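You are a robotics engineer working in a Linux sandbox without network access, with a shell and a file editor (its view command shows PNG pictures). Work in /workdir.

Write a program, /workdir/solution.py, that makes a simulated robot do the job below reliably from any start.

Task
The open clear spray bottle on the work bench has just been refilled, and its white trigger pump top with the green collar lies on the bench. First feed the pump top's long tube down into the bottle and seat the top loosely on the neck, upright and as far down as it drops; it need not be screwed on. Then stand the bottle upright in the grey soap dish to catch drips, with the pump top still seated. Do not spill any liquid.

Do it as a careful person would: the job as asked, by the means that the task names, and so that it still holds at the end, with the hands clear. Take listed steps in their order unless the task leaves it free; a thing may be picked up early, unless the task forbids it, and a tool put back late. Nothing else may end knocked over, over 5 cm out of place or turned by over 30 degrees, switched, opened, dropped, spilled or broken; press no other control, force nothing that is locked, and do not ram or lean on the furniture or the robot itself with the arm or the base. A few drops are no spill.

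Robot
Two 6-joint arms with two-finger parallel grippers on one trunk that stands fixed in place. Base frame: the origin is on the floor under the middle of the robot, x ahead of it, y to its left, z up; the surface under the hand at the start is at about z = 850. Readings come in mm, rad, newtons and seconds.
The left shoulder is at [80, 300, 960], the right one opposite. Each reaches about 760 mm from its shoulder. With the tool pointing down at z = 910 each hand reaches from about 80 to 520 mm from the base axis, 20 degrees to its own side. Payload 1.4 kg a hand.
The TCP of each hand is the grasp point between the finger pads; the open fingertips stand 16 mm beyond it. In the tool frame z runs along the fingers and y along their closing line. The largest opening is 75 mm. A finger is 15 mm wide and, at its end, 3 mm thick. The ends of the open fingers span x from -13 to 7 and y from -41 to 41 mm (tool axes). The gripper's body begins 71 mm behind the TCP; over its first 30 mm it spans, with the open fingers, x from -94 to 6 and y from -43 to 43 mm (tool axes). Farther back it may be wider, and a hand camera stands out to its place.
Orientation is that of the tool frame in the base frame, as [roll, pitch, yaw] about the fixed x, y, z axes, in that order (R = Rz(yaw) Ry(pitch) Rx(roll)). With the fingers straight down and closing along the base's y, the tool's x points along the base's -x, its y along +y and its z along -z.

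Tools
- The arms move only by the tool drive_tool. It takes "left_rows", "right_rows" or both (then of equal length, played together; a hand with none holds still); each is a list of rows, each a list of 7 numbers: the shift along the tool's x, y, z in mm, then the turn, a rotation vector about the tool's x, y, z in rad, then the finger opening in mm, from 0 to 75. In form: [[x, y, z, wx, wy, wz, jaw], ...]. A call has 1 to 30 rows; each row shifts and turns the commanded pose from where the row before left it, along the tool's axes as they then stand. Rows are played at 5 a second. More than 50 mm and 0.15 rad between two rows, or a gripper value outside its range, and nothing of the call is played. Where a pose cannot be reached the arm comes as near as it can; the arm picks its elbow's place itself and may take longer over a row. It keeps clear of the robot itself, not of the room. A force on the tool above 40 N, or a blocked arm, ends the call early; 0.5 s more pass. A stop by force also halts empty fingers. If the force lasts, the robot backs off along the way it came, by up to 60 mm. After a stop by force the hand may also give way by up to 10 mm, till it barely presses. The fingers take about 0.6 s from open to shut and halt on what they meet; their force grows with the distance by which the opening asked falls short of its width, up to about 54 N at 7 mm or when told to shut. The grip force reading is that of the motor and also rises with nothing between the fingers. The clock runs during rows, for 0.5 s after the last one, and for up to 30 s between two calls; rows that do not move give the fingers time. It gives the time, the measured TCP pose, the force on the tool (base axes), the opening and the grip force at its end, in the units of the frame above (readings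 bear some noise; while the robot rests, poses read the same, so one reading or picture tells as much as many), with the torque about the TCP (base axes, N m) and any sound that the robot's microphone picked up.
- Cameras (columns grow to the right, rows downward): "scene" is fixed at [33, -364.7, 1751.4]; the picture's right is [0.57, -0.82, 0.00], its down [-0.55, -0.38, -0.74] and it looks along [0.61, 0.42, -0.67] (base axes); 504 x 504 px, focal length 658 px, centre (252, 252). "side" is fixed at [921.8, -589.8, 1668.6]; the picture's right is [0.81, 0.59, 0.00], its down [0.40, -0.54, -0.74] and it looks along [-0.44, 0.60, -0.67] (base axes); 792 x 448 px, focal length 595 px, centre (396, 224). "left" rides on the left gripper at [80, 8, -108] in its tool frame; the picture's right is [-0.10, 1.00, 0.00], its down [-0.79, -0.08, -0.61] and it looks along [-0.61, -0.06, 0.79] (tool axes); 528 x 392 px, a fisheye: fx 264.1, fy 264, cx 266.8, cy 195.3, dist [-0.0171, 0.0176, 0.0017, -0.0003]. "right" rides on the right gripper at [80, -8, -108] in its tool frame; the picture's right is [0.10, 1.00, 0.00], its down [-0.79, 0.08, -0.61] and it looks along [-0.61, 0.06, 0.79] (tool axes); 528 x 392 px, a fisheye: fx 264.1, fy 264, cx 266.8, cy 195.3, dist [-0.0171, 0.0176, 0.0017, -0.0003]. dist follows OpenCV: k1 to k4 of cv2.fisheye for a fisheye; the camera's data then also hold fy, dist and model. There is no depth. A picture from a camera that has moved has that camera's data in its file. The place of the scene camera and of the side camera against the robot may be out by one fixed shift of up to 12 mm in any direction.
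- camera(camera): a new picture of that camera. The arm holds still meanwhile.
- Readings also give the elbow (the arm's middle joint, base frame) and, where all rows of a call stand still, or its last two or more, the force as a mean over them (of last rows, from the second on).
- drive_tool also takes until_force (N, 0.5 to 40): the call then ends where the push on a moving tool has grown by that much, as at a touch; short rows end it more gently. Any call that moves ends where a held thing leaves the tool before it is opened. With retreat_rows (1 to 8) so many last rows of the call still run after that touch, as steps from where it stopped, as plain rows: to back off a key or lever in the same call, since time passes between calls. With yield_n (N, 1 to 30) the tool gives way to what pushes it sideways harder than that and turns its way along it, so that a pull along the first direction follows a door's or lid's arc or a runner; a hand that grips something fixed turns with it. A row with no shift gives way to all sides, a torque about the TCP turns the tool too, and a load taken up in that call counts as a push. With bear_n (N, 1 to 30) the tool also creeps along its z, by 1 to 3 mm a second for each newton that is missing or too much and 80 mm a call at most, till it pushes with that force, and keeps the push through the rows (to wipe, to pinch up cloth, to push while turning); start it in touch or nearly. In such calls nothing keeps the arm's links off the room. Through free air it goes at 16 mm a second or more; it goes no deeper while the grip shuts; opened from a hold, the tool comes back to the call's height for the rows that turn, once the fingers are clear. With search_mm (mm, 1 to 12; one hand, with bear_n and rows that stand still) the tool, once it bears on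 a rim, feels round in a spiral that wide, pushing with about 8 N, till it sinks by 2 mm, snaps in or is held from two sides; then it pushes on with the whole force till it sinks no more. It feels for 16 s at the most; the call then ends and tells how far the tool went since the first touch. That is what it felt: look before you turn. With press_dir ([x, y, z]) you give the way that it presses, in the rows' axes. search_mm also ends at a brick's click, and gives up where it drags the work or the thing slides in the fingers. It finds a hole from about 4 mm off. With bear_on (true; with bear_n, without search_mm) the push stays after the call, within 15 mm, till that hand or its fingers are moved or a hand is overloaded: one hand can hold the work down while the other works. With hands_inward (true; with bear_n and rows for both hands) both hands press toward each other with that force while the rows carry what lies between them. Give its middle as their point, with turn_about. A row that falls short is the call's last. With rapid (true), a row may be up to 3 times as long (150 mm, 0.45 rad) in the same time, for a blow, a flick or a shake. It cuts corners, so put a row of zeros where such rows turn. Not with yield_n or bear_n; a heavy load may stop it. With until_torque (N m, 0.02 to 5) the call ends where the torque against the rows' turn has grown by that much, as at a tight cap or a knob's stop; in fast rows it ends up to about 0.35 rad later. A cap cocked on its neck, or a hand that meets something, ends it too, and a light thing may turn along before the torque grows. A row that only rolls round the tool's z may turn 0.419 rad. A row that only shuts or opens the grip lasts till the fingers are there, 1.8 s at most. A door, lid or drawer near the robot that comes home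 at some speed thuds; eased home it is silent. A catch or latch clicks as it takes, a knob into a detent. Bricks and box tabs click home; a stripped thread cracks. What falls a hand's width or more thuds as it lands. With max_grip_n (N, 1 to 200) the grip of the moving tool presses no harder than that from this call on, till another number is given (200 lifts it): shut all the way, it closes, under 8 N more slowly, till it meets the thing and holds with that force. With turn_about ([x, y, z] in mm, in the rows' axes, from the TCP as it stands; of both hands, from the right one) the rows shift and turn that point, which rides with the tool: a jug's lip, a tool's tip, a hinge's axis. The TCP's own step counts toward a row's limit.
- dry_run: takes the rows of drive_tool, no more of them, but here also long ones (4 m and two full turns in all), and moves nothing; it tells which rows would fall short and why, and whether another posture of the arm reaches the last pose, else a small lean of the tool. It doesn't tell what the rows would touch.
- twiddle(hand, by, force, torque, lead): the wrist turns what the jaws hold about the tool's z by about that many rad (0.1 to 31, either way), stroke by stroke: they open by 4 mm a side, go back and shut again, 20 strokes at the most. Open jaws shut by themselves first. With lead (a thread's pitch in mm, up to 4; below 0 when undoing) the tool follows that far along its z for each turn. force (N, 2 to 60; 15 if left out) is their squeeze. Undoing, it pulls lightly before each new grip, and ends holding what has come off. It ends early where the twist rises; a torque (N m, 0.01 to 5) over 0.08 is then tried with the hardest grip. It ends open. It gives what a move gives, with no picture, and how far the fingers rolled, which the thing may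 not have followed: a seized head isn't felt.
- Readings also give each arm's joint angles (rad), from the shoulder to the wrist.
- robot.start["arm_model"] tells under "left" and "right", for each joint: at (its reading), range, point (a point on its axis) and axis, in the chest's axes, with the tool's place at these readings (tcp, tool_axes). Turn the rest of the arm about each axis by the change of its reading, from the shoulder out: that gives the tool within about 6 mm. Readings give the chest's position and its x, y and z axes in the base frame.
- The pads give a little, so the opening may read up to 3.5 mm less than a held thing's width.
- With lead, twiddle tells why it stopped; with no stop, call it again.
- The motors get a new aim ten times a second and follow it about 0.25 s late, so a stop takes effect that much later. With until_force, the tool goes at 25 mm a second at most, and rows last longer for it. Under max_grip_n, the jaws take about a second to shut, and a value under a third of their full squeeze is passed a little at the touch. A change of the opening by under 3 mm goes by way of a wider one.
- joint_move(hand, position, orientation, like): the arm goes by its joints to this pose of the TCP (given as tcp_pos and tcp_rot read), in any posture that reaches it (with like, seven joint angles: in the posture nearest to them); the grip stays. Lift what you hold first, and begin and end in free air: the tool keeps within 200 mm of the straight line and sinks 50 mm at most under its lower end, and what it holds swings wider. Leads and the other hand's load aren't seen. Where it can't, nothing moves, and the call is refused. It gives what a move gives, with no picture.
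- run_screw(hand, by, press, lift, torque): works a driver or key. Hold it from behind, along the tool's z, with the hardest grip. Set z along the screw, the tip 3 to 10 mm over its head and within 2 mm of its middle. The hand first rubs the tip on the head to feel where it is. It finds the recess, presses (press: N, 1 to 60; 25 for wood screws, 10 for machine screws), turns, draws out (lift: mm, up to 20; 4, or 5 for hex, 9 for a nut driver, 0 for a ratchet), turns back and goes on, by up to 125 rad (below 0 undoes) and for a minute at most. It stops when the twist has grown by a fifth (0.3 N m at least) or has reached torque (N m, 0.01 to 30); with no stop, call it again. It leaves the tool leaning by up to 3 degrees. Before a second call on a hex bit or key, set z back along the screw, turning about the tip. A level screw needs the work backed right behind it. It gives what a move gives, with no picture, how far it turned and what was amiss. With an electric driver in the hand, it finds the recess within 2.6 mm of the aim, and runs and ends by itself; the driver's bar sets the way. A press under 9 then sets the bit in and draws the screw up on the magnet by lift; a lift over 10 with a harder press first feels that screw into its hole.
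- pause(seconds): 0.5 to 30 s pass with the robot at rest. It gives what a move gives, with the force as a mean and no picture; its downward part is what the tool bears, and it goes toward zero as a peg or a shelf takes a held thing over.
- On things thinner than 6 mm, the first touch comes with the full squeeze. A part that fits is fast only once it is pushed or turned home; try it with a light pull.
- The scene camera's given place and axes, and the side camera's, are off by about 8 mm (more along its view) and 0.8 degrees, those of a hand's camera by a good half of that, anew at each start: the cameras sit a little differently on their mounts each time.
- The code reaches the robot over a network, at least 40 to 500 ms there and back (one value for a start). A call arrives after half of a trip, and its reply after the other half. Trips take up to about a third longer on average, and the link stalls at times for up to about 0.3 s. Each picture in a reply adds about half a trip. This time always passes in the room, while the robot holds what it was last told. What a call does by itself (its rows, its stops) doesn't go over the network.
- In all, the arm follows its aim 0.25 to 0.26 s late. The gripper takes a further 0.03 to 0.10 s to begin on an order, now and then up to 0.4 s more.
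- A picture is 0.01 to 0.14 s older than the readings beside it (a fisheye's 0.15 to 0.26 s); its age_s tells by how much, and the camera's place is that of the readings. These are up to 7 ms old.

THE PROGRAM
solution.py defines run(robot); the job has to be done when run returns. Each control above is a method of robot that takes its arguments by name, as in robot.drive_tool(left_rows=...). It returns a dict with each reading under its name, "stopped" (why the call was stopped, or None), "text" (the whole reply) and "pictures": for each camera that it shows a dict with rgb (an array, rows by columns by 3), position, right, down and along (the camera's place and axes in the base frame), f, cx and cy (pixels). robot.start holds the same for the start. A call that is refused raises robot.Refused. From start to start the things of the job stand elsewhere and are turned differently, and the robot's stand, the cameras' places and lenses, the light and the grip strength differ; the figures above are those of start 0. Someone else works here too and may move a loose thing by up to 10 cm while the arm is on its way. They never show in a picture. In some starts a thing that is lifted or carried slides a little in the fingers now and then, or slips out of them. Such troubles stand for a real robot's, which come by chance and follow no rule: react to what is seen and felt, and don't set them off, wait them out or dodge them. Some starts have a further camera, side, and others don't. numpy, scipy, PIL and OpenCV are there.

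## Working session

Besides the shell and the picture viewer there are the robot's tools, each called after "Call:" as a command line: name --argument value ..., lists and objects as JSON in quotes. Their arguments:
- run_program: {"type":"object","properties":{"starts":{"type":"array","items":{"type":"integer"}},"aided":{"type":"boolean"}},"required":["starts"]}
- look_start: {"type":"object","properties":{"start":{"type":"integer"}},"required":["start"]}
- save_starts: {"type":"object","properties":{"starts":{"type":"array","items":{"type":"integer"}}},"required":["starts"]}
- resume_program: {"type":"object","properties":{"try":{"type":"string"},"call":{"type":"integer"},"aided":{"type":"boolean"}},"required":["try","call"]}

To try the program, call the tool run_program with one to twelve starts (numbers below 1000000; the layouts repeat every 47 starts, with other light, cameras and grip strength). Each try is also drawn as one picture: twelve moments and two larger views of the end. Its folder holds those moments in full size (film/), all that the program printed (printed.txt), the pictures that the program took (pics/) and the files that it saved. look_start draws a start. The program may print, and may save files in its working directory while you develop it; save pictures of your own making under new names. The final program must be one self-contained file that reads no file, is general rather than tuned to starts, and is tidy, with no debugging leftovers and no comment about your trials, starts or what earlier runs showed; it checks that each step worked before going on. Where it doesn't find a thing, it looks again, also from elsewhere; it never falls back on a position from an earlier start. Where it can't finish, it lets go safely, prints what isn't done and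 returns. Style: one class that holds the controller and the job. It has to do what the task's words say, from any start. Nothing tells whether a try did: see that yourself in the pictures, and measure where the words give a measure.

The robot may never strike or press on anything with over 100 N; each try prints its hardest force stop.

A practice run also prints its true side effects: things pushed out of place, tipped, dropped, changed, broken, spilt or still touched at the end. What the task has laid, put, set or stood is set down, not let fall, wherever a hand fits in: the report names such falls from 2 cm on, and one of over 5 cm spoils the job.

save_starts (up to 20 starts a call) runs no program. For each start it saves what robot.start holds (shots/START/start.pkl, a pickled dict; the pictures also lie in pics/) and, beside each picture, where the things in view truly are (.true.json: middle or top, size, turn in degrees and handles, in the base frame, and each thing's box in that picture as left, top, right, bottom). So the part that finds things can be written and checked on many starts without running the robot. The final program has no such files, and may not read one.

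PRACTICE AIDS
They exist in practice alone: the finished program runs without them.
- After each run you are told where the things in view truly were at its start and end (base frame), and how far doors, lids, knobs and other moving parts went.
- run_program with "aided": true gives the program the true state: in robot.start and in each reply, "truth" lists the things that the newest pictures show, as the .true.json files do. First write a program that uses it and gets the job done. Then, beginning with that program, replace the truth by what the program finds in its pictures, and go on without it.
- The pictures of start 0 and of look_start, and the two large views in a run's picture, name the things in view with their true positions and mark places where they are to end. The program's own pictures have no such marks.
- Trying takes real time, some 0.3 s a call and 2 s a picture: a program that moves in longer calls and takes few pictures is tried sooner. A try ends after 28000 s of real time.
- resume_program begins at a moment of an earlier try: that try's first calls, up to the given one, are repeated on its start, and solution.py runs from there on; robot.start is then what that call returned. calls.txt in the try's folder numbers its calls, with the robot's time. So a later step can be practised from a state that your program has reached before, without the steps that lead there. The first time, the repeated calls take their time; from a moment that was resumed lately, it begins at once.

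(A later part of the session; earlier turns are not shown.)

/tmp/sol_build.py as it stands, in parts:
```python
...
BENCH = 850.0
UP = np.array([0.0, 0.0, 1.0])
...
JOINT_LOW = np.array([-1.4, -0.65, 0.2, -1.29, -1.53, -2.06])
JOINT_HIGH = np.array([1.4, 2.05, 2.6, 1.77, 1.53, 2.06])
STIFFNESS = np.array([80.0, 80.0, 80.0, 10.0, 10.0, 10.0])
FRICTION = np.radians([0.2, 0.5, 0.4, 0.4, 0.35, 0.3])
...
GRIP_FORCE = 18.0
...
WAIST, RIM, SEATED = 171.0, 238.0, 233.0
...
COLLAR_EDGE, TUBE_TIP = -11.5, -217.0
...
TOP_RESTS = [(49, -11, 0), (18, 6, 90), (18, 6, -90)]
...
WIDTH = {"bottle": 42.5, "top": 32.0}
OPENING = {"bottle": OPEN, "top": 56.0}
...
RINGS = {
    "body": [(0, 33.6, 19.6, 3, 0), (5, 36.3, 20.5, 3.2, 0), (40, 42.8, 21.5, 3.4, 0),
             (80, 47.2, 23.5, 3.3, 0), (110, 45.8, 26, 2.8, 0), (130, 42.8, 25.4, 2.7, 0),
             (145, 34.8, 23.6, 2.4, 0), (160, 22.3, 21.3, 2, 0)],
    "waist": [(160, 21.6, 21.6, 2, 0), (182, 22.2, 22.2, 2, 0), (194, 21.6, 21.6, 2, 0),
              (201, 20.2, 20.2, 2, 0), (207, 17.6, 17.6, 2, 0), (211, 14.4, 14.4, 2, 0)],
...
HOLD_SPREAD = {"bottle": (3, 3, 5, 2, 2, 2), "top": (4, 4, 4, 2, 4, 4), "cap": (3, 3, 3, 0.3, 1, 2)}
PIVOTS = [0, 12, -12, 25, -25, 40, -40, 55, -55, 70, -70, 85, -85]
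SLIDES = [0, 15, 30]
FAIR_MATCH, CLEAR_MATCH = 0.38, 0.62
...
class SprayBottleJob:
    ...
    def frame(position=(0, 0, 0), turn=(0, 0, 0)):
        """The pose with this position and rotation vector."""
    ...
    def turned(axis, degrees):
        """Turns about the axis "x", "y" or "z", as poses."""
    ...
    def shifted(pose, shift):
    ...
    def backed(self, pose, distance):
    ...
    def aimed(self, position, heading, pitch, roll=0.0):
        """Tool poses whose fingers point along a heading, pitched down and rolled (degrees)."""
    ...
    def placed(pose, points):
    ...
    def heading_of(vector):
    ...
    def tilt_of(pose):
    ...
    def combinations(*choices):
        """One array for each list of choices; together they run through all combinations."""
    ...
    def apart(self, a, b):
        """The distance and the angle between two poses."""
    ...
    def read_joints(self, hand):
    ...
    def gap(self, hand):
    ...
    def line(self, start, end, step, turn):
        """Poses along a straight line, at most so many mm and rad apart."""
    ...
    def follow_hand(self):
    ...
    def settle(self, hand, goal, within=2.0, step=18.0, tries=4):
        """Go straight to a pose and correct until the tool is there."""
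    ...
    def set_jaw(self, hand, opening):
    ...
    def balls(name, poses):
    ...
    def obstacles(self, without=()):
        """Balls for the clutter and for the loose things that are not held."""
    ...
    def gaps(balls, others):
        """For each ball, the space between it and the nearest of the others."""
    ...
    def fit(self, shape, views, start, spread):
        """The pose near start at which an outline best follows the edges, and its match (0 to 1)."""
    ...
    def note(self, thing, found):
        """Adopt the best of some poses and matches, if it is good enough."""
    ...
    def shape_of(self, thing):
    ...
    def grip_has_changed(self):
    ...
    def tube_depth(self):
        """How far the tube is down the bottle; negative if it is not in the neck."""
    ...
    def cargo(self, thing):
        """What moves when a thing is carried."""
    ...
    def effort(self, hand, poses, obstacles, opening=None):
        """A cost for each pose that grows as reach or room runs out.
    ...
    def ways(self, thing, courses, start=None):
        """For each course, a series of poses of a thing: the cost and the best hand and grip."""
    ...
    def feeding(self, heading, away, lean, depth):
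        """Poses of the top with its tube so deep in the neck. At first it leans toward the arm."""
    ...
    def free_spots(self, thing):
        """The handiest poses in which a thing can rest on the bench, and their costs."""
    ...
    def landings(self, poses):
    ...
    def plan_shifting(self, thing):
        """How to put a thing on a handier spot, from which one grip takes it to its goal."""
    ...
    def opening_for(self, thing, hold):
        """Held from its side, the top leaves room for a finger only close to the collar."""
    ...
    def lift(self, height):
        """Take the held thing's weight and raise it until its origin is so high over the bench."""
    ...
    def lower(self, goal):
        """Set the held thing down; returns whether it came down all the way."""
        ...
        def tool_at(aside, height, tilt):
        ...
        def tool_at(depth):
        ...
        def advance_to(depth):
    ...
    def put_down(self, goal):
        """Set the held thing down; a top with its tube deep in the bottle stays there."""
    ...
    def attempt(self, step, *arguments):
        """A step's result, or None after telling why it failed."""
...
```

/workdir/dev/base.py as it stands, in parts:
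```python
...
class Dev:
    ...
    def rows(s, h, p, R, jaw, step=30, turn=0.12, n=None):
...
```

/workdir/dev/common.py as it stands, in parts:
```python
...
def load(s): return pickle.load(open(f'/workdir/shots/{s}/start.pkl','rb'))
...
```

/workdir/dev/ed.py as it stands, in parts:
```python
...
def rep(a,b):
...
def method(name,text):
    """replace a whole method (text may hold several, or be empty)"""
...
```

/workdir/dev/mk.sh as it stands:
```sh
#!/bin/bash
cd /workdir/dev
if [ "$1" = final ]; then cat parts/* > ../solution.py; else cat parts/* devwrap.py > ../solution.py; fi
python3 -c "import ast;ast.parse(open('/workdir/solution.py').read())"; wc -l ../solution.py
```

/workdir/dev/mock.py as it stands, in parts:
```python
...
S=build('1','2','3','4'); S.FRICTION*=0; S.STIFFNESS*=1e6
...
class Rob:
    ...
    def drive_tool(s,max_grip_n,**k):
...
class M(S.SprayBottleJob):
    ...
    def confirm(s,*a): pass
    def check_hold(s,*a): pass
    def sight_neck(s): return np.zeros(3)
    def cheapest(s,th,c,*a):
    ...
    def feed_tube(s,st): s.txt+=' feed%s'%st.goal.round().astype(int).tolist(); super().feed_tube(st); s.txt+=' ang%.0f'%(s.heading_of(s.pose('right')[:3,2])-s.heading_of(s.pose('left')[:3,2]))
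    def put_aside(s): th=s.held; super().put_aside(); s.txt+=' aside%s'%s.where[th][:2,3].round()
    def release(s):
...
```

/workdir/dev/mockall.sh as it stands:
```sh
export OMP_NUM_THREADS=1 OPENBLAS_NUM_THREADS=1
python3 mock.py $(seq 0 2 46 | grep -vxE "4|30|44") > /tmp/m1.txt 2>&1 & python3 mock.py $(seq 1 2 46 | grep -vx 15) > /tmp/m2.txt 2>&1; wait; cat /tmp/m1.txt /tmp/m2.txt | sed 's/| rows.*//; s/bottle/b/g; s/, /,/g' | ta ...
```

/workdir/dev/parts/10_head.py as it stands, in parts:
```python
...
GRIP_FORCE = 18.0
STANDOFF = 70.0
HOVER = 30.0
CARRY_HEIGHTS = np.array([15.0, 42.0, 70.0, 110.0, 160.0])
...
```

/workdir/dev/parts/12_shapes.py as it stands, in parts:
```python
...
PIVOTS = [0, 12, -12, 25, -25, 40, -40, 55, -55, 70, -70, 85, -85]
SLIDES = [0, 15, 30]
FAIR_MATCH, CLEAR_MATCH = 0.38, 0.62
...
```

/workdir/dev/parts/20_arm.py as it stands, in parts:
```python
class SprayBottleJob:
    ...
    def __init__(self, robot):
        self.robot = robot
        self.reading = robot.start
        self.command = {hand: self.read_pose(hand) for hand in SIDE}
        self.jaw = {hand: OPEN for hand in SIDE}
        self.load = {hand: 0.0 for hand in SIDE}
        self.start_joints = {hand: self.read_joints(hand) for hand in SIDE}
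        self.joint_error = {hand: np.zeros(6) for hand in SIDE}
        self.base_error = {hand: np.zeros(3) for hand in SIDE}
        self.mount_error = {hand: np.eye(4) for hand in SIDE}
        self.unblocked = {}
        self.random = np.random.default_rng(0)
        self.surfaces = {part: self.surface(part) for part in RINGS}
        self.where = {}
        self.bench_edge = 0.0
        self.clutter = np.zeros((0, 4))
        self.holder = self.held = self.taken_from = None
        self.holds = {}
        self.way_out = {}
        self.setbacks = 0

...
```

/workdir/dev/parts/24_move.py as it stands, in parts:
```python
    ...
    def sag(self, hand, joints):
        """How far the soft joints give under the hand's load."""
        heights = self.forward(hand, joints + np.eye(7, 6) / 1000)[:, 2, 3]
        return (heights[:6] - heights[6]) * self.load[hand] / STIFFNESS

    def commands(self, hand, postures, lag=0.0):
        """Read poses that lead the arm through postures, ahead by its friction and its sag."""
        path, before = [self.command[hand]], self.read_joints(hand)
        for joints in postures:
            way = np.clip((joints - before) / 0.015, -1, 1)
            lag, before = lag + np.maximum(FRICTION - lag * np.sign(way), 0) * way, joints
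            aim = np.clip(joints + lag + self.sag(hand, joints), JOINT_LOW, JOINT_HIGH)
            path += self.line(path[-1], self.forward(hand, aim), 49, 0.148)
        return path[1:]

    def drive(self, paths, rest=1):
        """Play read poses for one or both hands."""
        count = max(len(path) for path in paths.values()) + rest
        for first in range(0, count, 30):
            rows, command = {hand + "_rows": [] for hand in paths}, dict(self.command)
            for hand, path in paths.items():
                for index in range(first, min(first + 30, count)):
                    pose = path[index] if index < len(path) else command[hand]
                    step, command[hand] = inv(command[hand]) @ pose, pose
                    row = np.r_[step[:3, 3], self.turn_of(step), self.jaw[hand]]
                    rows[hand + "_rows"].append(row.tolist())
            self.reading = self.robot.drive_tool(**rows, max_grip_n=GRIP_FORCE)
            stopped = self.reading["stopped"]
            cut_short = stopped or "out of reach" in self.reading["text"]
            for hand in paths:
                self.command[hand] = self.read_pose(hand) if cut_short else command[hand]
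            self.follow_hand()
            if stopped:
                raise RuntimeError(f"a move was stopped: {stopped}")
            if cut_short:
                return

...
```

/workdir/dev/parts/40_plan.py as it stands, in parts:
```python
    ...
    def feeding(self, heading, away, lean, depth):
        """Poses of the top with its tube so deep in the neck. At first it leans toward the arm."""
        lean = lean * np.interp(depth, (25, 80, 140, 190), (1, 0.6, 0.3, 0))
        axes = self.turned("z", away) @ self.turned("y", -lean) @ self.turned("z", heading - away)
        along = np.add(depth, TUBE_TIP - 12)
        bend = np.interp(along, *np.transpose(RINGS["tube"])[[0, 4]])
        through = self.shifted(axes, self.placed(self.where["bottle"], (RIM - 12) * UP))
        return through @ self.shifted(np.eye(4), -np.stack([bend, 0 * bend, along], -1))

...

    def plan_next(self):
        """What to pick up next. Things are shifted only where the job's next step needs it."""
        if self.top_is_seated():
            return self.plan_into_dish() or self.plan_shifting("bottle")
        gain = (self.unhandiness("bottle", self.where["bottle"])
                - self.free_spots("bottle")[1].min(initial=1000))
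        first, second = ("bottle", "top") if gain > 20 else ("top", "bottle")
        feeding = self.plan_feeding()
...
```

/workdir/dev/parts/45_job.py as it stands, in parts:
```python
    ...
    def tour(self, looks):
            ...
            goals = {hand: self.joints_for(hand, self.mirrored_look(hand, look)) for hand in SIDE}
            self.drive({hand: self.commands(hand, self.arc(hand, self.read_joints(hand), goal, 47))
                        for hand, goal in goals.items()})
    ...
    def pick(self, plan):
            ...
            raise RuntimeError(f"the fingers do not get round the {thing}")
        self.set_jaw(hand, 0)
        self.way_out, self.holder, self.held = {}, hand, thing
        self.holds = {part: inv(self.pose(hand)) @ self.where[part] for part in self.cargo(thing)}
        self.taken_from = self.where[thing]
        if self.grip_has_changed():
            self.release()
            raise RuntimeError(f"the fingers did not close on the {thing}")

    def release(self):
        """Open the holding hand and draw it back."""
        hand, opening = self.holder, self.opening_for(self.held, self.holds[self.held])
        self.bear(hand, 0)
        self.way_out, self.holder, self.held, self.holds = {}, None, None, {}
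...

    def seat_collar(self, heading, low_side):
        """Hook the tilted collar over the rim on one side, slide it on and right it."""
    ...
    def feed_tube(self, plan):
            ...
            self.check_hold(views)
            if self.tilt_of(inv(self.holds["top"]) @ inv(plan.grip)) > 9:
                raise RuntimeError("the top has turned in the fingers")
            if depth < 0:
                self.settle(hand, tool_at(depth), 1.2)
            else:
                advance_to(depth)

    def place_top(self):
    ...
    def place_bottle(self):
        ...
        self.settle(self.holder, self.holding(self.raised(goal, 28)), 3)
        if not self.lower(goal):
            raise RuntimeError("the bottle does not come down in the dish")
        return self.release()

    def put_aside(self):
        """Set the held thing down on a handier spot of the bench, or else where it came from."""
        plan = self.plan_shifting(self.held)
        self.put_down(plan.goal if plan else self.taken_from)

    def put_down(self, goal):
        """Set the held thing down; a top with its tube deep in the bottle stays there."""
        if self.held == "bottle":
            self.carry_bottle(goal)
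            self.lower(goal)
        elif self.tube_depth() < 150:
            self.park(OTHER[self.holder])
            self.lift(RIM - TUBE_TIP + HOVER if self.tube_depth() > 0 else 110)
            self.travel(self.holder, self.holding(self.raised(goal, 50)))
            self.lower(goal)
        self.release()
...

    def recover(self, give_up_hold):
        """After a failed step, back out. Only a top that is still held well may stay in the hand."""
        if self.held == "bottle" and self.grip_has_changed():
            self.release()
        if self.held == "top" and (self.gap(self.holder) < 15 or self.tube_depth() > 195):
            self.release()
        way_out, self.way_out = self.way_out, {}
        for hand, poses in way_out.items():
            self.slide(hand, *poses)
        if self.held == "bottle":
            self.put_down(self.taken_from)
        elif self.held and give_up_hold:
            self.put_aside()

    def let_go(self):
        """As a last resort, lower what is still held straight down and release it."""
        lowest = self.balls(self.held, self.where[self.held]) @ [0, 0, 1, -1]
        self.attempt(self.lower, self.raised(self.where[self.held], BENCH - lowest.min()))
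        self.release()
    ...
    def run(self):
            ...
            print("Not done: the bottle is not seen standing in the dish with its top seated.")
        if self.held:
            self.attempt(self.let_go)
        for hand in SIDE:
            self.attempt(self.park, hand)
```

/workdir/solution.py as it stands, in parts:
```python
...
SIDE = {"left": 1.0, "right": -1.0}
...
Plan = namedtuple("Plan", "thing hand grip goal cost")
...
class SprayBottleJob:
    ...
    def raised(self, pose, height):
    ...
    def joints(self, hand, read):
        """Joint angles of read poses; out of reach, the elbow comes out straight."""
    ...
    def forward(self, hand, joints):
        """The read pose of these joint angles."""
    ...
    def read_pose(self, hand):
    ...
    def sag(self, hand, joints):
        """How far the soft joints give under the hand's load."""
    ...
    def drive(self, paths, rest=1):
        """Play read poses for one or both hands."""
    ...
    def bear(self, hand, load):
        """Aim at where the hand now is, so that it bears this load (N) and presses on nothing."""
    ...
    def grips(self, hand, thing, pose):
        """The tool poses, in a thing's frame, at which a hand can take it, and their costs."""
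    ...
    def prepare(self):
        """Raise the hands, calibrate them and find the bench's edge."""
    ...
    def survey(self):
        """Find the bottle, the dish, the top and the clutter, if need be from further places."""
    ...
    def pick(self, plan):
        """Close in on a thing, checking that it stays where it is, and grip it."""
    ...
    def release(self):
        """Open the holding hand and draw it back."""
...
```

```bash
cd /workdir/dev; cat t30.py; python3 - <<'E'
from lib import *
np.set_printoptions(suppress=True,precision=3,linewidth=200)
for name,h,ids in (('015_start9','right',(135,136,137)),('015_start12','left',(232,233,234))):
    L=pickle.load(open(f'/workdir/runs/{name}/dev.pkl','rb'))['log']
    for i in ids:
        n,k,o=L[i]; print(name,i,o['clock'],o[h+'_tcp_pos'],o[h+'_force'],o[h+'_joint angles'] if h+'_joint angles' in o else '')
        if i!=232: print(np.array(k[h+'_rows']))
    print(o['text'])
E
```

```text
from t29 import *
A=[]
for d in sorted(glob.glob('/workdir/runs/01[2345]*')):
    n=os.path.basename(d)
    if not os.path.exists(d+'/dev.pkl'): continue
    for h in S.SIDE:
        for i,j,o,k,C0,C,P0,P in track(n,h):
            if o['stopped'] or 'out of reach' in o['text']: break
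            b=o['truth'].get('spray bottle')
            if b and 38<j.gap(h)<47 and o[h+'_grip_force']>10 and b['foot_top_z'][0]>862:
                q=j.joints(h,P); j.load[h]=2.9 if 'spray head' not in o['truth'] or o['truth']['spray head']['centre'][2]>950 else 2.6
                A.append(np.degrees([j.joints(h,C)-q,j.sag(h,q),q-j.joints(h,P0)]))
A=np.array(A); print(len(A))
for k in range(6):
    m=abs(A[:,2,k])>.3; X=np.c_[A[m,1,k],np.sign(A[m,2,k])]; c=np.linalg.lstsq(X,A[m,0,k],rcond=None)[0]; print(k,m.sum(),'sag x%.2f fric %.2f'%tuple(c),'res %.2f'%(X@c-A[m,0,k]).std(),'mean sag %.1f'%X[:,0].mean())
015_start9 135 178.7 [671.0, -112.3, 1044.1] [-3.7, -0.8, 0.7] [0.309, 0.599, 0.0, 1.66, -0.764, 1.59, -0.08]Traceback (most recent call last):
  File "<stdin>", line 7, in <module>
KeyError: 'right_rows'
```

```bash
cd /workdir/dev; python3 - <<'E'
from lib import *
np.set_printoptions(suppress=True,precision=3,linewidth=200)
for name,h,ids in (('015_start9','right',(136,137,268,269)),('015_start12','left',(233,234))):
    L=pickle.load(open(f'/workdir/runs/{name}/dev.pkl','rb'))['log']
    for i in ids:
        n,k,o=L[i]; print(name,i,o['clock'],o[h+'_tcp_pos'],o[h+'_force'],o[h+'_joint angles'] if h+'_joint angles' in o else '')
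        if o['stopped']: print(np.array(k[h+'_rows']))
    print(o['text'])
E
sed -n '1395,1420p' ../solution.py | cut -c1-250
```

```text
015_start9 136 181.0 [671.2, -112.0, 1048.1] [0.5, -0.4, -1.6] [0.309, 0.595, 0.0, 1.658, -0.771, 1.588, -0.08]
015_start9 137 182.9 [669.3, -112.0, 1046.1] [-0.7, -0.1, -0.5] [0.309, 0.578, 0.0, 1.637, -0.675, 1.587, -0.077]
[[-10.756  -0.837   1.553   0.001  -0.01    0.      0.   ]
 [-12.71   -0.989   1.851   0.001  -0.008   0.      0.   ]
 [ -5.209  -0.405   0.754   0.     -0.001   0.      0.   ]
 [ -0.      0.     -0.     -0.      0.      0.      0.   ]]
015_start9 268 367.0 [686.8, -91.1, 1064.7] [-4.2, -0.3, -4.9] [0.284, 0.691, 0.0, 1.546, -0.874, 1.4, -0.08]
015_start9 269 369.0 [687.5, -89.6, 1065.7] [-0.1, 0.1, -0.5] [0.286, 0.677, 0.0, 1.52, -0.791, 1.4, -0.075]
[[-11.886  -1.403   2.733   0.001  -0.013  -0.002   0.   ]
 [-13.692  -1.626   3.204   0.001  -0.011  -0.002   0.   ]
 [ -5.284  -0.626   1.23    0.     -0.001  -0.      0.   ]
 [  0.      0.     -0.     -0.     -0.     -0.      0.   ]]
clock: 369.0
left_tcp_pos: [402.2, 219.4, 1094.1]
left_tcp_rot: [3.093, 0.658, 2.407]
left_force: [-0.4, -0.8, 0.1]
left_ft_torque: [-0.02, 0.01, -0.02]
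left_finger_gap: 75.0
left_grip_force: 0.1
left_joint angles: [0.145, -0.026, 0.0, 1.473, 1.1, 1.267, -0.48]
left_elbow: [73.0, 298.2, 1223.9]
right_tcp_pos: [687.5, -89.6, 1065.7]
right_tcp_rot: [-0.571, 1.38, -0.121]
right_force: [-0.1, 0.1, -0.5]
right_ft_torque: [0.02, -0.07, -0.01]
right_finger_gap: 41.3
right_grip_force: 18.7
right_joint angles: [0.286, 0.677, 0.0, 1.52, -0.791, 1.4, -0.075]
right_elbow: [237.9, -247.9, 1166.0]
right joints allow a turn about the tool's z of: [2.094, -1.92]
chest position: [0.0, -0.0, 960.1]
chest axes: [[1.0, 0.0, -0.0001], [0.0, 1.0, 0.0], [0.0001, 0.0, 1.0]]
stops so far: 4
stopped in row 4 (right hand): the arm was blocked; the commanded pose is now the measured one
015_start12 233 272.5 [643.6, 108.2, 1060.8] [2.4, -1.9, -2.8] [0.312, 0.475, 0.0, 1.744, -0.686, 1.55, 0.005]
015_start12 234 274.4 [641.2, 108.6, 1060.9] [-0.3, 0.4, -1.3] [0.312, 0.454, 0.0, 1.705, -0.56, 1.55, 0.005]
[[-12.486  -0.029   1.233   0.     -0.009   0.      0.   ]
 [-13.315  -0.038   0.98    0.     -0.005   0.      0.   ]
 [ -6.419  -0.015   0.635   0.     -0.      0.      0.   ]
 [  0.      0.      0.     -0.      0.      0.      0.   ]]
clock: 274.4
left_tcp_pos: [641.2, 108.6, 1060.9]
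left_tcp_rot: [-2.904, 1.543, 3.046]
left_force: [-0.3, 0.4, -1.3]
left_ft_torque: [-0.03, -0.09, -0.03]
left_finger_gap: 43.3
left_grip_force: 14.8
left_joint angles: [0.312, 0.454, 0.0, 1.705, -0.56, 1.55, 0.005]
left_elbow: [188.9, 257.8, 1196.9]
right_tcp_pos: [586.0, -72.8, 1025.0]
right_tcp_rot: [3.038, 1.258, -2.197]
right_force: [-0.3, 0.0, 0.2]
right_ft_torque: [-0.02, -0.04, 0.04]
right_finger_gap: 74.9
right_grip_force: 0.0
right_joint angles: [0.218, 0.518, 0.0, 1.45, 0.047, 0.787, -0.293]
right_elbow: [207.0, -267.0, 1189.0]
left joints allow a turn about the tool's z of: [1.92, -1.92]
chest position: [-0.1, -0.0, 959.9]
chest axes: [[1.0, 0.0, 0.0], [0.0, 1.0, 0.0], [0.0, 0.0, 1.0]]
stops so far: 1
stopped in row 4 (left hand): the arm was blocked; the commanded pose is now the measured one
    def jm(q):
        T=j.forward(h,q+j.sag(h,q))
        j.reading=robot.joint_move(hand=h,position=T[:3,3].tolist(),orientation=Rotation.from_matrix(T[:3,:3]).as_euler('xyz').tolist()); j.command[h]=T; say(' jm %s'%j.reading['stopped'])
    rows=np.array([[-10.756136561918197, -0.8369359030386931, 1.5530052907005256, 0.000811663598794122, -0.010117768109224969, 0.00016898920004254338, 0.0], [-12.709832362478778, -0.9886916285591951, 1.850743396778853, 0.000681297911023781, -0.008492
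    def go(rows,t):
        for r in rows: j.command[h]=j.command[h]@j.frame(r[:3],r[3:6])
        j.reading=robot.drive_tool(right_rows=rows.tolist(),max_grip_n=18.0); say(t+' %s rot %.1f'%(bool(j.reading['stopped']),np.degrees(j.apart(j.command[h],j.read_pose(h))[1])))
        j.reading=robot.joint_move(hand=h,position=j.raised(C,-15)[:3,3].tolist(),orientation=Rotation.from_matrix(C[:3,:3]).as_euler('xyz').tolist()); j.command[h]=j.raised(C,-15)
        j.drive({h:j.line(j.command[h],C,4,1)})
    go(rows,'exact'); go(rows,'exact'); go(rows*[1,1,1,0,0,0,1],'norot'); go(rows[:3],'norest'); go(np.repeat(rows,2,0)/2,'slow'); go(rows,'exact'); go(rows[[0,1,2,3,3,3]],'long')
```

```bash
cd /workdir/dev; grep -nE "^ *(13[3-8])" ../runs/015_start9/calls.txt | cut -c1-150; python3 - <<'E'
from lib import *
L=pickle.load(open(f'/workdir/runs/015_start9/dev.pkl','rb'))['log']
a,b=L[136][1]['right_rows'],L[137][1]['right_rows']
open('/workdir/solution.py','w').write(f'''
import numpy as np
from scipy.spatial.transform import Rotation as R
A=np.array({a!r}); B=np.array({b!r})
def back(rows):
    return np.array([np.r_[-R.from_rotvec(-r[3:6]).apply(r[:3]),-r[3:6],0] for r in rows[::-1]])
def run(robot):
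    def go(rows,t):
        o=robot.drive_tool(right_rows=rows.tolist(),max_grip_n=18.0); print(t,o['clock'],o['right_tcp_pos'][2],o['right_force'][2],o['stopped']); return o['stopped']
    for k in range(3):
        if go(A,'bear') or go(B,'lift') or go(back(np.vstack([A,B])),'back'): return
''')
E
```

```text
133:133 173.1 s drive_tool
134:134 176.4 s drive_tool
135:135 178.7 s drive_tool
136:136 181.0 s drive_tool
137:137 182.9 s drive_tool
138:138 185.5 s drive_tool
```

```bash
cut -c1-160 /workdir/solution.py; ls /workdir/runs | tail -3
```

```text
import numpy as np
from scipy.spatial.transform import Rotation as R
A=np.array([[-3.285941942129625, -0.16812285420900253, 0.10073859923033979, -6.426605349622611e-05, -0.00881610751339929, 0.0005037852163691766, 0.0], [-6.43862
def back(rows):
    return np.array([np.r_[-R.from_rotvec(-r[3:6]).apply(r[:3]),-r[3:6],0] for r in rows[::-1]])
def run(robot):
    def go(rows,t):
        o=robot.drive_tool(right_rows=rows.tolist(),max_grip_n=18.0); print(t,o['clock'],o['right_tcp_pos'][2],o['right_force'][2],o['stopped']); return o['stop
    for k in range(3):
        if go(A,'bear') or go(B,'lift') or go(back(np.vstack([A,B])),'back'): return
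016_start9
017_start9
018_start9
```

Call:
resume_program --try "015_start9" --call 135

```text
start 9: the program ran to its end; ended at 199 s after 9 calls; force stops 0; side effects: spray bench is still touched; picture: runs/019_start9/film.png
truly, at the start (base frame, mm): spray head middle [463.0, -55.0, 883.0], turned -91.0 degrees; spray bottle middle [677.0, -113.0, 969.0], turned -21.0 degrees; soap dish middle [580.0, 87.0, 862.0], turned 143.0 degrees; spray nozzle middle [462.0, -182.0, 859.0], turned to 90.0 degrees (shut 0.0, open 90.0); trigger middle [462.0, -148.0, 868.0], turned to -0.0 degrees (shut 0.0, open 19.0); left bench drawer middle [621.0, 407.0, 712.0], slid to 0.0 (shut 0.0, open 340.0); measuring jug middle [705.0, -370.0, 922.0], turned -120.0 degrees; middle bench drawer middle [621.0, -120.0, 712.0], slid to 0.0 (shut 0.0, open 340.0); scouring sponge middle [750.0, 450.0, 865.0]; bottle brush middle [589.0, -700.0, 882.0], turned -88.0 degrees; right bench drawer middle [621.0, -647.0, 712.0], slid to 0.0 (shut 0.0, open 340.0)
truly, at the end (base frame, mm): spray head middle [676.0, -114.0, 1004.0], turned 17.0 degrees; spray bottle middle [675.0, -114.0, 969.0], turned -21.0 degrees; soap dish middle [580.0, 87.0, 862.0], turned 143.0 degrees; trigger middle [708.0, -104.0, 1093.0], turned to -0.0 degrees (shut 0.0, open 19.0); plastic tumbler middle [884.0, -230.0, 896.0], turned -90.0 degrees; measuring jug middle [705.0, -370.0, 922.0], turned -120.0 degrees; middle bench drawer middle [621.0, -120.0, 712.0], slid to 0.0 (shut 0.0, open 340.0); vial cap middle [970.0, -50.0, 904.0], turned -90.0 degrees; oil vial middle [970.0, -50.0, 879.0], turned -90.0 degrees; funnel middle [950.0, 170.0, 912.0], turned -90.0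 degrees; open refill pouch middle [934.0, -450.0, 975.0], turned 0.0 degrees
truly, parts that move: spray nozzle turns from 0 (shut) to 90 (open) degrees: 90 at the start, 90 to 90 on the way, 90 at the end; trigger turns from 0 (shut) to 19 (open) degrees: -0 at the start, -0 to -0 on the way, -0 at the end; left bench drawer slides from 0 (shut) to 340 (open) mm: 0 at the start, 0 to 0 on the way, 0 at the end; middle bench drawer slides from 0 (shut) to 340 (open) mm: 0 at the start, 0 to 0 on the way, 0 at the end; right bench drawer slides from 0 (shut) to 340 (open) mm: 0 at the start, 0 to 0 on the way, 0 at the end; utility room light switch turns from -7 (shut) to 7 (open) degrees: 7 at the start, 7 to 7 on the way, 7 at the end; bathroom light switch turns from -7 (shut) to 7 (open) degrees: 7 at the start, 7 to 7 on the way, 7 at the end
bear 181.0 1048.1 -2.6 None
lift 182.4 1062.0 -5.6 None
back 185.5 1043.9 -0.1 None
bear 187.8 1047.2 -2.4 None
lift 189.3 1061.9 -4.3 None
back 192.3 1044.0 -0.1 None
bear 194.6 1047.3 -2.4 None
lift 196.1 1061.5 -5.8 None
back 199.1 1044.3 0.4 None
```

```bash
cd /workdir/dev; ./mk.sh; cat >> ../solution.py <<'E'

def experiment(j):
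    robot=j.robot
    j.prepare(); j.survey()
    best=None
    for h in SIDE:
        g,c=j.grips(h,'bottle',j.where['bottle'])
        if len(c) and (best is None or c.min()<best.cost): best=Plan('bottle',h,g[c.argmin()],None,c.min())
    j.pick(best); h=best.hand; j.load[h]=2.6
    T0=j.read_pose(h)
    def neutral(z):
        q=j.joints(h,j.raised(T0,z)); return j.forward(h,q+j.sag(h,q))
    def jm(T):
        j.reading=robot.joint_move(hand=h,position=T[:3,3].tolist(),orientation=Rotation.from_matrix(T[:3,:3]).as_euler('xyz').tolist()); j.command[h]=T
        if j.reading['stopped']: print('jm',j.reading['stopped'])
    out=[]
    def go(steps,z=0):
        C=j.command[h]
        try:
            j.drive({h:[j.raised(C,s) for s in np.cumsum(steps)]},rest=0); r='%.0f'%(j.command[h]-j.read_pose(h))[2,3]
        except RuntimeError as e: r='STOP'+str(e).split('row ')[1][:2]
        out.append(f'{steps}:{r}')
        jm(neutral(z+25)); jm(neutral(z-8)); jm(neutral(z))
    j.bear(h,2.6); out.append('rest %.0f'%(j.command[h]-j.read_pose(h))[2,3])
    for p in [(11,13,5,0),(11,13,5,0),(13,14,7,0),(13,14,7),(13,14,7,0,0,0),(20,20,0),(20,20,0,0),(30,0),(30,0,0,0),(6,6,6,6,6,6,0),(4,)*9+(0,),(13,14,12,-5,-7),(12,12,12,12,0),(15,15,15,15,15,0,0)]:
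        go(p,15)
    print(h,' '.join(out).replace(', ',','))
    jm(neutral(-10)); j.release()
E
```

```text
1468 ../solution.py
```

Call:
run_program --starts '[9,12]' --aided true

```text
start 9: the program ran to its end; ended at 143 s after 117 calls; force stops 0; side effects: none; picture: runs/020_start9/film.png
truly, at the start (base frame, mm): spray head middle [463.0, -55.0, 883.0], turned -91.0 degrees; spray bottle middle [677.0, -113.0, 969.0], turned -21.0 degrees; soap dish middle [580.0, 87.0, 862.0], turned 143.0 degrees; spray nozzle middle [462.0, -182.0, 859.0], turned to 90.0 degrees (shut 0.0, open 90.0); trigger middle [462.0, -148.0, 868.0], turned to -0.0 degrees (shut 0.0, open 19.0); left bench drawer middle [621.0, 407.0, 712.0], slid to 0.0 (shut 0.0, open 340.0); measuring jug middle [705.0, -370.0, 922.0], turned -120.0 degrees; middle bench drawer middle [621.0, -120.0, 712.0], slid to 0.0 (shut 0.0, open 340.0); scouring sponge middle [750.0, 450.0, 865.0]; bottle brush middle [589.0, -700.0, 882.0], turned -88.0 degrees; right bench drawer middle [621.0, -647.0, 712.0], slid to 0.0 (shut 0.0, open 340.0)
truly, at the end (base frame, mm): spray head middle [463.0, -55.0, 883.0], turned -91.0 degrees; spray bottle middle [679.0, -111.0, 969.0], turned -21.0 degrees; soap dish middle [580.0, 87.0, 862.0], turned 143.0 degrees; trigger middle [462.0, -148.0, 868.0], turned to -0.0 degrees (shut 0.0, open 19.0); middle bench drawer middle [621.0, -120.0, 712.0], slid to 0.0 (shut 0.0, open 340.0); measuring jug middle [705.0, -370.0, 922.0], turned -120.0 degrees; plastic tumbler middle [884.0, -230.0, 896.0], turned -90.0 degrees; vial cap middle [970.0, -50.0, 904.0], turned -90.0 degrees; oil vial middle [970.0, -50.0, 879.0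], turned -90.0 degrees; funnel middle [950.0, 170.0, 912.0], turned -90.0 degrees
truly, parts that move: spray nozzle turns from 0 (shut) to 90 (open) degrees: 90 at the start, 90 to 90 on the way, 90 at the end; trigger turns from 0 (shut) to 19 (open) degrees: -0 at the start, -0 to -0 on the way, -0 at the end; left bench drawer slides from 0 (shut) to 340 (open) mm: 0 at the start, 0 to 0 on the way, 0 at the end; middle bench drawer slides from 0 (shut) to 340 (open) mm: 0 at the start, 0 to 0 on the way, 0 at the end; right bench drawer slides from 0 (shut) to 340 (open) mm: 0 at the start, 0 to 0 on the way, 0 at the end; utility room light switch turns from -7 (shut) to 7 (open) degrees: 7 at the start, 7 to 7 on the way, 7 at the end; bathroom light switch turns from -7 (shut) to 7 (open) degrees: 7 at the start, 7 to 7 on the way, 7 at the end
right rest 22 (11,13,5,0):38 (11,13,5,0):38 (13,14,7,0):38 (13,14,7):39 (13,14,7,0,0,0):36 (20,20,0):38 (20,20,0,0):36 (30,0):34 (30,0,0,0):38 (6,6,6,6,6,6,0):35 (4,4,4,4,4,4,4,4,4,0):37 (13,14,12,-5,-7):28 (12,12,12,12,0):33 (15,15,15,15,15,0,0):31

start 12: the program ran to its end; ended at 125 s after 115 calls; force stops 0; side effects: none; picture: runs/020_start12/film.png
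truly, at the start (base frame, mm): spray head middle [549.0, -46.0, 883.0], turned -91.0 degrees; spray bottle middle [736.0, -121.0, 969.0], turned 79.0 degrees; soap dish middle [747.0, 166.0, 862.0], turned -82.0 degrees; spray nozzle middle [548.0, -173.0, 859.0], turned to 90.0 degrees (shut 0.0, open 90.0); trigger middle [548.0, -139.0, 868.0], turned to -0.0 degrees (shut 0.0, open 19.0); left bench drawer middle [571.0, 307.0, 712.0], slid to 0.0 (shut 0.0, open 340.0); middle bench drawer middle [571.0, -220.0, 712.0], slid to 0.0 (shut 0.0, open 340.0); scouring sponge middle [700.0, 350.0, 865.0]; measuring jug middle [790.0, -362.0, 922.0], turned -120.0 degrees
truly, at the end (base frame, mm): spray head middle [549.0, -46.0, 883.0], turned -91.0 degrees; spray bottle middle [737.0, -119.0, 969.0], turned 78.0 degrees; soap dish middle [747.0, 166.0, 862.0], turned -82.0 degrees; trigger middle [548.0, -139.0, 868.0], turned to -0.0 degrees (shut 0.0, open 19.0); spray nozzle middle [548.0, -173.0, 859.0], turned to 90.0 degrees (shut 0.0, open 90.0); measuring jug middle [790.0, -362.0, 922.0], turned -120.0 degrees; vial cap middle [920.0, -150.0, 904.0], turned -90.0 degrees; oil vial middle [920.0, -150.0, 879.0], turned -90.0 degrees; plastic tumbler middle [970.0, -221.0, 896.0], turned -90.0 degrees; middle bench drawer middle [571.0, -220.0, 712.0], slid to 0.0 (shut 0.0, open 340.0); funnel middle [900.0, 70.0, 912.0], turned -90.0 degrees; scouring sponge middle [700.0, 350.0, 865.0]; left bench drawer middle [571.0, 307.0, 712.0], slid to 0.0 (shut 0.0, open 340.0); bar of soap middle [860.0, 310.0, 865.0], turned -75.0 degrees
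truly, parts that move: spray nozzle turns from 0 (shut) to 90 (open) degrees: 90 at the start, 90 to 90 on the way, 90 at the end; trigger turns from 0 (shut) to 19 (open) degrees: -0 at the start, -0 to -0 on the way, -0 at the end; left bench drawer slides from 0 (shut) to 340 (open) mm: 0 at the start, 0 to 0 on the way, 0 at the end; middle bench drawer slides from 0 (shut) to 340 (open) mm: 0 at the start, 0 to 0 on the way, 0 at the end; utility room light switch turns from -7 (shut) to 7 (open) degrees: 7 at the start, 7 to 7 on the way, 7 at the end; bathroom light switch turns from -7 (shut) to 7 (open) degrees: 7 at the start, 7 to 7 on the way, 7 at the end
right rest 33 (11,13,5,0):50 (11,13,5,0):48 (13,14,7,0):45 (13,14,7):46 (13,14,7,0,0,0):48 (20,20,0):48 (20,20,0,0):44 (30,0):44 (30,0,0,0):45 (6,6,6,6,6,6,0):44 (4,4,4,4,4,4,4,4,4,0):43 (13,14,12,-5,-7):36 (12,12,12,12,0):42 (15,15,15,15,15,0,0):31
```

```bash
cd /workdir/dev; cat > /tmp/e1.py <<'E'
from ed import *
method('commands','''
    def commands(self, hand, postures, lag=0.0):
        """Read poses that lead the arm through postures, ahead by its friction and its sag.

        A long lead is taken back at the end, since an arm that rests far from its command
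        counts as blocked.
        """
        path, before = [self.command[hand]], self.read_joints(hand)
        for joints in postures:
            way = np.clip((joints - before) / 0.015, -1, 1)
            lag, before = lag + np.maximum(FRICTION - lag * np.sign(way), 0) * way, joints
            path += self.line(path[-1], self.aim_for(hand, joints + lag), 49, 0.148)
        if self.apart(path[-1], self.forward(hand, before))[0] > LONG_LEAD:
            path += [path[-1]] + self.line(path[-1], self.aim_for(hand, before), 49, 0.148)
        return path[1:]

    def renew_command(self, hand):
        """After a move that was cut short the command is unknown: give one that holds the arm."""
        self.command[hand] = goal = self.aim_for(hand, self.read_joints(hand))
        self.reading = self.robot.joint_move(
            hand=hand, position=goal[:3, 3].tolist(), like=list(self.reading[hand + "_joint angles"]),
            orientation=Rotation.from_matrix(goal[:3, :3]).as_euler("xyz").tolist())
''')
rep('''        return (heights[:6] - heights[6]) * self.load[hand] / STIFFNESS
''','''        return (heights[:6] - heights[6]) * self.load[hand] / STIFFNESS

    def aim_for(self, hand, joints):
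        return self.forward(hand, np.clip(joints + self.sag(hand, joints), JOINT_LOW, JOINT_HIGH))
''')
rep('''            self.reading = self.robot.drive_tool(**rows, max_grip_n=GRIP_FORCE)
            stopped = self.reading["stopped"]
            cut_short = stopped or "out of reach" in self.reading["text"]
            for hand in paths:
                self.command[hand] = self.read_pose(hand) if cut_short else command[hand]
''','''            self.reading = self.robot.drive_tool(**rows, max_grip_n=GRIP_FORCE)
            self.command, stopped = command, self.reading["stopped"]
            cut_short = stopped or "out of reach" in self.reading["text"]
            for hand in paths if cut_short else ():
                self.attempt(self.renew_command, hand)
''')
rep('''STANDOFF = 70.0
''','''LONG_LEAD = 38.0
STANDOFF = 70.0
''')
rep('self.holder = self.held = self.taken_from = None','self.holder = self.held = self.grip = self.taken_from = None')
rep('SLIDES = [0, 15, 30]','SLIDES = [0, 15, 30, 45]')
method('check_hold','''
    def has_slipped(self):
        distance, angle = self.apart(inv(self.holds[self.held]), self.grip)
        return distance > 16 or angle > 0.35 or self.grip_has_changed()

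    def check_hold(self, views):
        """Measure how the held thing now sits between the fingers, where it may slide or pivot."""
        thing, tool, found = self.held, self.pose(self.holder), []
        shape, may_have_slid = self.shape_of(thing), thing == "bottle" or self.grip_has_changed()
        if self.gap(self.holder) < 15:
            raise RuntimeError(f"the {thing} has slipped from the fingers")
        for pivot, slide in self.combinations(PIVOTS if shape == "top" else [0],
                                              SLIDES if may_have_slid else [0]).T:
            start = tool @ self.turned("y", pivot) @ self.holds[thing] @ self.frame(-slide * UP)
            pose, match = self.fit(shape, views, start, HOLD_SPREAD[shape])
            found.append((pose, match - abs(pivot) / 1200))
            if match > CLEAR_MATCH:
                break
        if not self.note(thing, found):
            raise RuntimeError(f"the {thing} is not seen in the fingers")
        if thing == "bottle" and self.has_slipped():
            raise RuntimeError("the bottle has slid down in the fingers")
''')
rep('''        along = np.add(depth, TUBE_TIP - 12)
        bend = np.interp(along, *np.transpose(RINGS["tube"])[[0, 4]])
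        through = self.shifted(axes, self.placed(self.where["bottle"], (RIM - 12) * UP))
''','''        below_rim = np.interp(depth, (4, 25), (0, 12))
        along = depth - below_rim + TUBE_TIP
        bend = np.interp(along, *np.transpose(RINGS["tube"])[[0, 4]])
        through = self.raised(self.shifted(axes, self.placed(self.where["bottle"], RIM * UP)), -below_rim)
''')
rep('''        self.set_jaw(hand, 0)
        self.way_out, self.holder, self.held = {}, hand, thing
        self.holds = {part: inv(self.pose(hand)) @ self.where[part] for part in self.cargo(thing)}
        self.taken_from = self.where[thing]
        if self.grip_has_changed():
''','''        self.taken_from = self.where[thing]
        self.grasp(thing, hand, grip)

    def grasp(self, thing, hand, grip):
        self.set_jaw(hand, 0)
        self.way_out, self.held, self.holder, self.grip = {}, thing, hand, grip
        self.holds = {part: inv(self.pose(hand)) @ self.where[part] for part in self.cargo(thing)}
        if self.grip_has_changed():
''')
method('release','''
    def loosen(self, opening):
        hand = self.holder
        self.bear(hand, 0)
        self.way_out, self.holder, self.held, self.holds = {}, None, None, {}
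        self.set_jaw(hand, opening)

    def release(self):
        """Open the holding hand and draw it back."""
        hand = self.holder
        self.loosen(self.opening_for(self.held, self.holds[self.held]))
        self.slide(hand, self.backed(self.pose(hand), STANDOFF), step=14)

    def regrip(self):
        """Take a resting thing as at first. The fingers stay so close that it cannot topple."""
        thing, hand, hold = self.held, self.holder, self.holds[self.held]
        self.loosen(WIDTH[thing] + 8)
        tools = self.where[thing] @ inv(self.line(hold, inv(self.grip), 10, 0.07))
        self.way_out = {hand: [self.backed(tools[-1], STANDOFF)]}
        self.slide(hand, *tools)
        self.settle(hand, tools[-1], 1.5)
        self.grasp(thing, hand, self.grip)
''')
rep('''    def seat_collar(self''','''    def ground(self):
        """Lower the held thing straight down until it rests on whatever is under it."""
        lowest = (self.balls(self.held, self.where[self.held]) @ [0, 0, 1, -1]).min()
        self.slide(self.holder, self.raised(self.pose(self.holder), BENCH - 4 - lowest), step=5)

    def seat_collar(self''')
rep('''            if self.tilt_of(inv(self.holds["top"]) @ inv(plan.grip)) > 9:
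                raise RuntimeError("the top has turned in the fingers")
            if depth < 0:
                self.settle(hand, tool_at(depth), 1.2)
            else:
                advance_to(depth)
''','''            turn = self.tilt_of(inv(self.holds["top"]) @ inv(plan.grip))
            if turn > 6 and np.isinf(self.ways("top", self.feeding(*plan.goal, [[depth, 210]]))[0]):
                raise RuntimeError("the top has turned too far in the fingers")
            if depth <= 25:
                self.settle(hand, tool_at(min(depth, -8)), 1.2)
            elif self.tube_depth() < 0:
                raise RuntimeError("the tube is not in the neck")
            if depth > 0:
                advance_to(depth)
''')
method('put_aside','''
    def put_aside(self):
        """Leave the held thing on a handier spot of the bench, or else where it came from.

        A top that has slipped is only rested there and taken anew.
        """
        anew = self.held == "top" and self.has_slipped() and self.tube_depth() < 150
        plan = self.plan_regrip() if anew else self.plan_shifting(self.held)
        self.put_down(plan.goal if plan else self.taken_from)
        if anew:
            self.regrip()
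            self.lift(110)
        else:
            self.release()
''')
rep('''            self.lower(goal)
        self.release()

    def bottle_is''','''            self.lower(goal)

    def bottle_is''')
method('recover','''
    def recover(self, give_up_hold):
        """After a failed step, back out. A bottle that has slid is taken anew where it is."""
        if self.held and (self.gap(self.holder) < 15 or self.held == "top" and self.tube_depth() > 195):
            self.release()
        if self.held == "bottle" and self.has_slipped():
            self.ground()
            return self.regrip()
        way_out, self.way_out = self.way_out, {}
        for hand, poses in way_out.items():
            self.slide(hand, *poses)
        if self.held == "bottle":
            self.put_down(self.taken_from)
            self.release()
        elif self.held and give_up_hold:
            self.put_aside()
        return None
''')
method('let_go','')
rep('''        if self.held:
            self.attempt(self.let_go)
''','''        if self.held:
            self.attempt(self.ground)
            self.attempt(self.release)
''')
rep('''    def plan_next(self''','''    def plan_regrip(self):
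        """Where to rest the top so that the hand has room both as it holds it now and as at first."""
        spots, costs = self.free_spots("top")
        for grip in (inv(self.holds["top"]), self.grip):
            tools = self.landings(spots) @ grip
            costs += self.effort(self.holder, tools, self.obstacles(), OPENING["top"]).mean(1)
        return self.cheapest("top", costs, [(self.holder, self.grip)] * len(spots), spots)

    def plan_next(self''')
E
PYTHONPATH=. python3 /tmp/e1.py && ./mk.sh && python3 mock.py 0 6 27
```

```text
1530 ../solution.py
0 e360  c35 r:top(12,-8) feed[0, 12, 13] ang51 c80 r:bottle(-1,0) aside[500.  -0.] c26 r:bottle(15,-10) | rows 769 calls 99 pics 86 1s
6 e310  c64 l:bottle(-66,0) aside[590.   0.] c40 r:top(12,0) feed[16, 30, 13] ang73 c13 l:bottle(-48,0) | rows 723 calls 96 pics 86 3s
27 e360  c73 r:bottle(29,0) aside[470.  60.] c179 r:top(-90,16) aside[ 470. -120.] c74 r:top(-90,0) feed[128, 41, 5] ang83 c28 r:bottle(42,-10) | rows 898 calls 126 pics 108 4s
```

```bash
cd /workdir/dev; cat > mock2.py <<'E'
import mock,sys,warnings
from mock import *
warnings.simplefilter('ignore')
J=S.SprayBottleJob
mode=sys.argv[1]; L=[int(a) for a in sys.argv[2:]]
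if mode=='pivot':
    class P(M):
        done=False
        def check_hold(s,*a):
            if s.held=='top' and not s.done: s.done=True; s.holds['top']=s.turned('y',55)@s.holds['top']; s.follow_hand()
        def plan_regrip(s):
            p=super().plan_regrip(); s.txt+=' REGRIP'+('%s d%.0f'%(p.goal[:2,3].round(),np.degrees(s.apart(p.goal,s.taken_from)[1])) if p else ' none'); return p
    mock.M=P
    for s in L: go(s)
if mode=='side':
    for s in L:
        def mod(W,edge):
            r=np.random.default_rng(s); T=W['top']; h,p,ro=S.TOP_RESTS[1+s%2]
            for _ in range(99):
                X=J.aimed(J,[T[0,3]+r.uniform(-40,40),T[1,3]+r.uniform(-30,60),850+h],-90+r.uniform(-35,35),p,ro)
                b=J.balls('top',X)
                if b[:,0].min()>edge and J.gaps(b,np.vstack([J.balls(k,W[k]) for k in('bottle','dish')])).min()>0: break
            W['top']=X; print('  side',ro,X[:2,3].round(),'%.0f'%J.heading_of(X[:3,2]),end=' ')
        go(s,mod)
E
export OMP_NUM_THREADS=1; (python3 mock2.py pivot 0 1 2 3 5 6 7 8 9 10 11 12 13 14 16 17 18 19 20 21 22 27 41 45 > /tmp/m1.txt 2>&1 &  python3 mock2.py side 0 1 2 3 5 6 7 8 9 10 11 12 13 14 16 17 > /tmp/m2.txt 2>&1; wait); cat /tmp/m1.txt | sed 's/feed.*//; s/bottle/b/g'; cat /tmp/m2.txt | sed 's/| rows.*//; s/bottle/b/g; s/, /,/g' | cut -c1-260
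```

```text
0 e360  c35 r:top(12,-8) REGRIP none aside[ 552. -262.] 
1 e310  c17 r:top(0,0) REGRIP none aside[ 483. -204.] 
2 e310  c17 r:top(0,0) REGRIP none aside[ 475. -205.] 
3 e410  c41 r:top(12,8) REGRIP[ 510. -180.] d16 aside[ 510. -180.] 
5 e360  c34 r:top(12,0) REGRIP none aside[ 564. -204.] 
6 e310  c64 l:b(-66,0) aside[590.   0.] c40 r:top(12,0) REGRIP none aside[531. -97.] 
7 e360  c33 r:top(12,0) REGRIP none aside[ 580. -224.] 
8 e310  c28 r:top(12,8) REGRIP[470. -60.] d31 aside[470. -60.] 
9 e410  c68 r:b(33,0) aside[570. -90.] c33 r:top(0,16) REGRIP[ 480. -210.] d179 aside[ 480. -210.] 
10 e260  c24 r:top(0,8) REGRIP[ 470. -180.] d46 aside[ 470. -180.] 
11 e410  c81 r:b(12,0) aside[480.  30.] c20 r:top(12,0) REGRIP none aside[ 528. -211.] 
12 e360  c60 r:b(31,0) aside[470.  -0.] c40 r:top(12,16) REGRIP none aside[ 549. -118.] 
13 e360  c21 r:top(12,0) REGRIP none aside[ 505. -214.] 
14 e360  c46 r:top(12,-8) REGRIP none aside[ 529. -119.] 
16 e310  c31 r:top(12,0) REGRIP none aside[ 493. -315.] 
17 e360  c45 r:b(18,0) aside[470.  60.] c21 r:top(12,0) REGRIP none aside[ 554. -207.] 
18 e260  c36 r:top(0,8) REGRIP[470. -90.] d46 aside[485. -84.] 
19 e360  c53 r:b(21,0) aside[470. -30.] c31 r:top(12,8) REGRIP none aside[ 566. -167.] 
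20 e310  c27 r:top(12,0) REGRIP none aside[ 556. -147.] 
21 e310  c20 r:top(0,0) REGRIP none aside[ 460. -207.] 
22 e510  c28 r:top(12,0) REGRIP none aside[ 578. -217.] 
27 e360  c73 r:b(29,0) aside[470.  60.] c179 r:top(-90,16) REGRIP none aside[476. -86.] aside[ 470. -120.] c74 r:top(-90,0) 
41 e260  c12 r:top(0,0) REGRIP none aside[ 474. -257.] 
45 e310  c22 r:top(12,0) REGRIP none aside[ 495. -325.] 
  side 90 [ 522. -289.] -122 0 e360  c53 r:b(-1,0) aside[500.  -0.] c100 r:top(-98,8) feed[128,34,9] ang79 c42 l:b(-54,-10) 
  side -90 [ 442. -177.] -115 1 e310  c59 r:b(-8,0) aside[470.  90.] c178 r:top(82,8) aside[470. -90.] c75 r:top(82,0) feed[312,44,9] ang76 c12 l:b(15,0) 
  side 90 [ 417. -236.] -68 2 e310  c26 r:b(-15,0) aside[470. -30.] c68 r:top(-90,0) feed[120,-39,0] ang84 c13 r:b(54,0) 
  side -90 [ 493. -155.] -95 3 e410  c80 r:top(90,0) feed[304,20,13] ang84 c10 l:b(-8,-10) 
  side -90 [ 497. -258.] -98 5 e360  c62 r:b(31,0) aside[470.  -0.] c70 r:top(90,0) feed[320,36,5] ang101 c12 l:b(-45,0) 
  side 90 [ 468. -159.] -65 6 e310  c26 r:b(66,0) aside[530.   0.] c75 r:top(-82,0) feed[112,33,5] ang78 c20 r:b(30,-10) 
  side -90 [ 558. -190.] -71 7 e360  c63 r:b(-18,0) aside[470. 120.] c96 r:top(98,-16) feed[312,46,0] ang89 c12 l:b(-54,0) 
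  side 90 [ 484. -116.] -103 8 e310  c77 r:b(16,0) aside[620. -60.] c172 r:top(-82,0) aside[470. -90.] c77 r:top(-90,0) feed[120,23,13] ang78 c11 r:b(54,-10) 
  side -90 [ 492. -137.] -83 9 e410  c76 r:b(-21,0) aside[600. -60.] c76 r:top(90,0) feed[296,24,9] ang65 c12 l:b(-3,0) 
  side 90 [ 484. -186.] -67 10 e260  c23 l:b(-37,0) aside[530.   0.] c75 r:top(-82,0) feed[112,33,5] ang78 c19 r:b(42,-10) 
  side -90 [ 465. -218.] -83 11 e410  c68 r:b(12,0) aside[570. -30.] c72 r:top(90,0) feed[304,28,9] ang82 c12 l:b(-51,0) 
  side 90 [528. -69.] -112 12 e360  c46 r:b(19,0) aside[470.  60.] c190 r:top(-90,24) aside[ 470. -120.] c74 r:top(-90,0) feed[128,41,5] ang83 c36 l:b(-54,0) 
  side -90 [ 510. -186.] -68 13 e360  c64 r:b(-15,0) aside[560. -30.] c77 r:top(98,0) feed[288,28,9] ang74 c12 l:b(-72,0) 
  side 90 [ 485. -181.] -76 14 e360  c45 r:b(-8,0) aside[560.  -0.] c76 r:top(-82,0) feed[112,31,9] ang76 c17 r:b(78,-10) 
  side 90 [ 503. -306.] -118 16 e310  c54 r:b(-41,0) aside[ 470. -120.] c81 r:top(-90,0) feed[88,24,0] ang59 c15 r:b(63,0) 
  side -90 [ 537. -249.] -86 17 e360  c38 r:b(30,0) aside[470.  60.] c76 r:top(98,0) feed[304,41,5] ang87 c12 l:b(3,0) 
```

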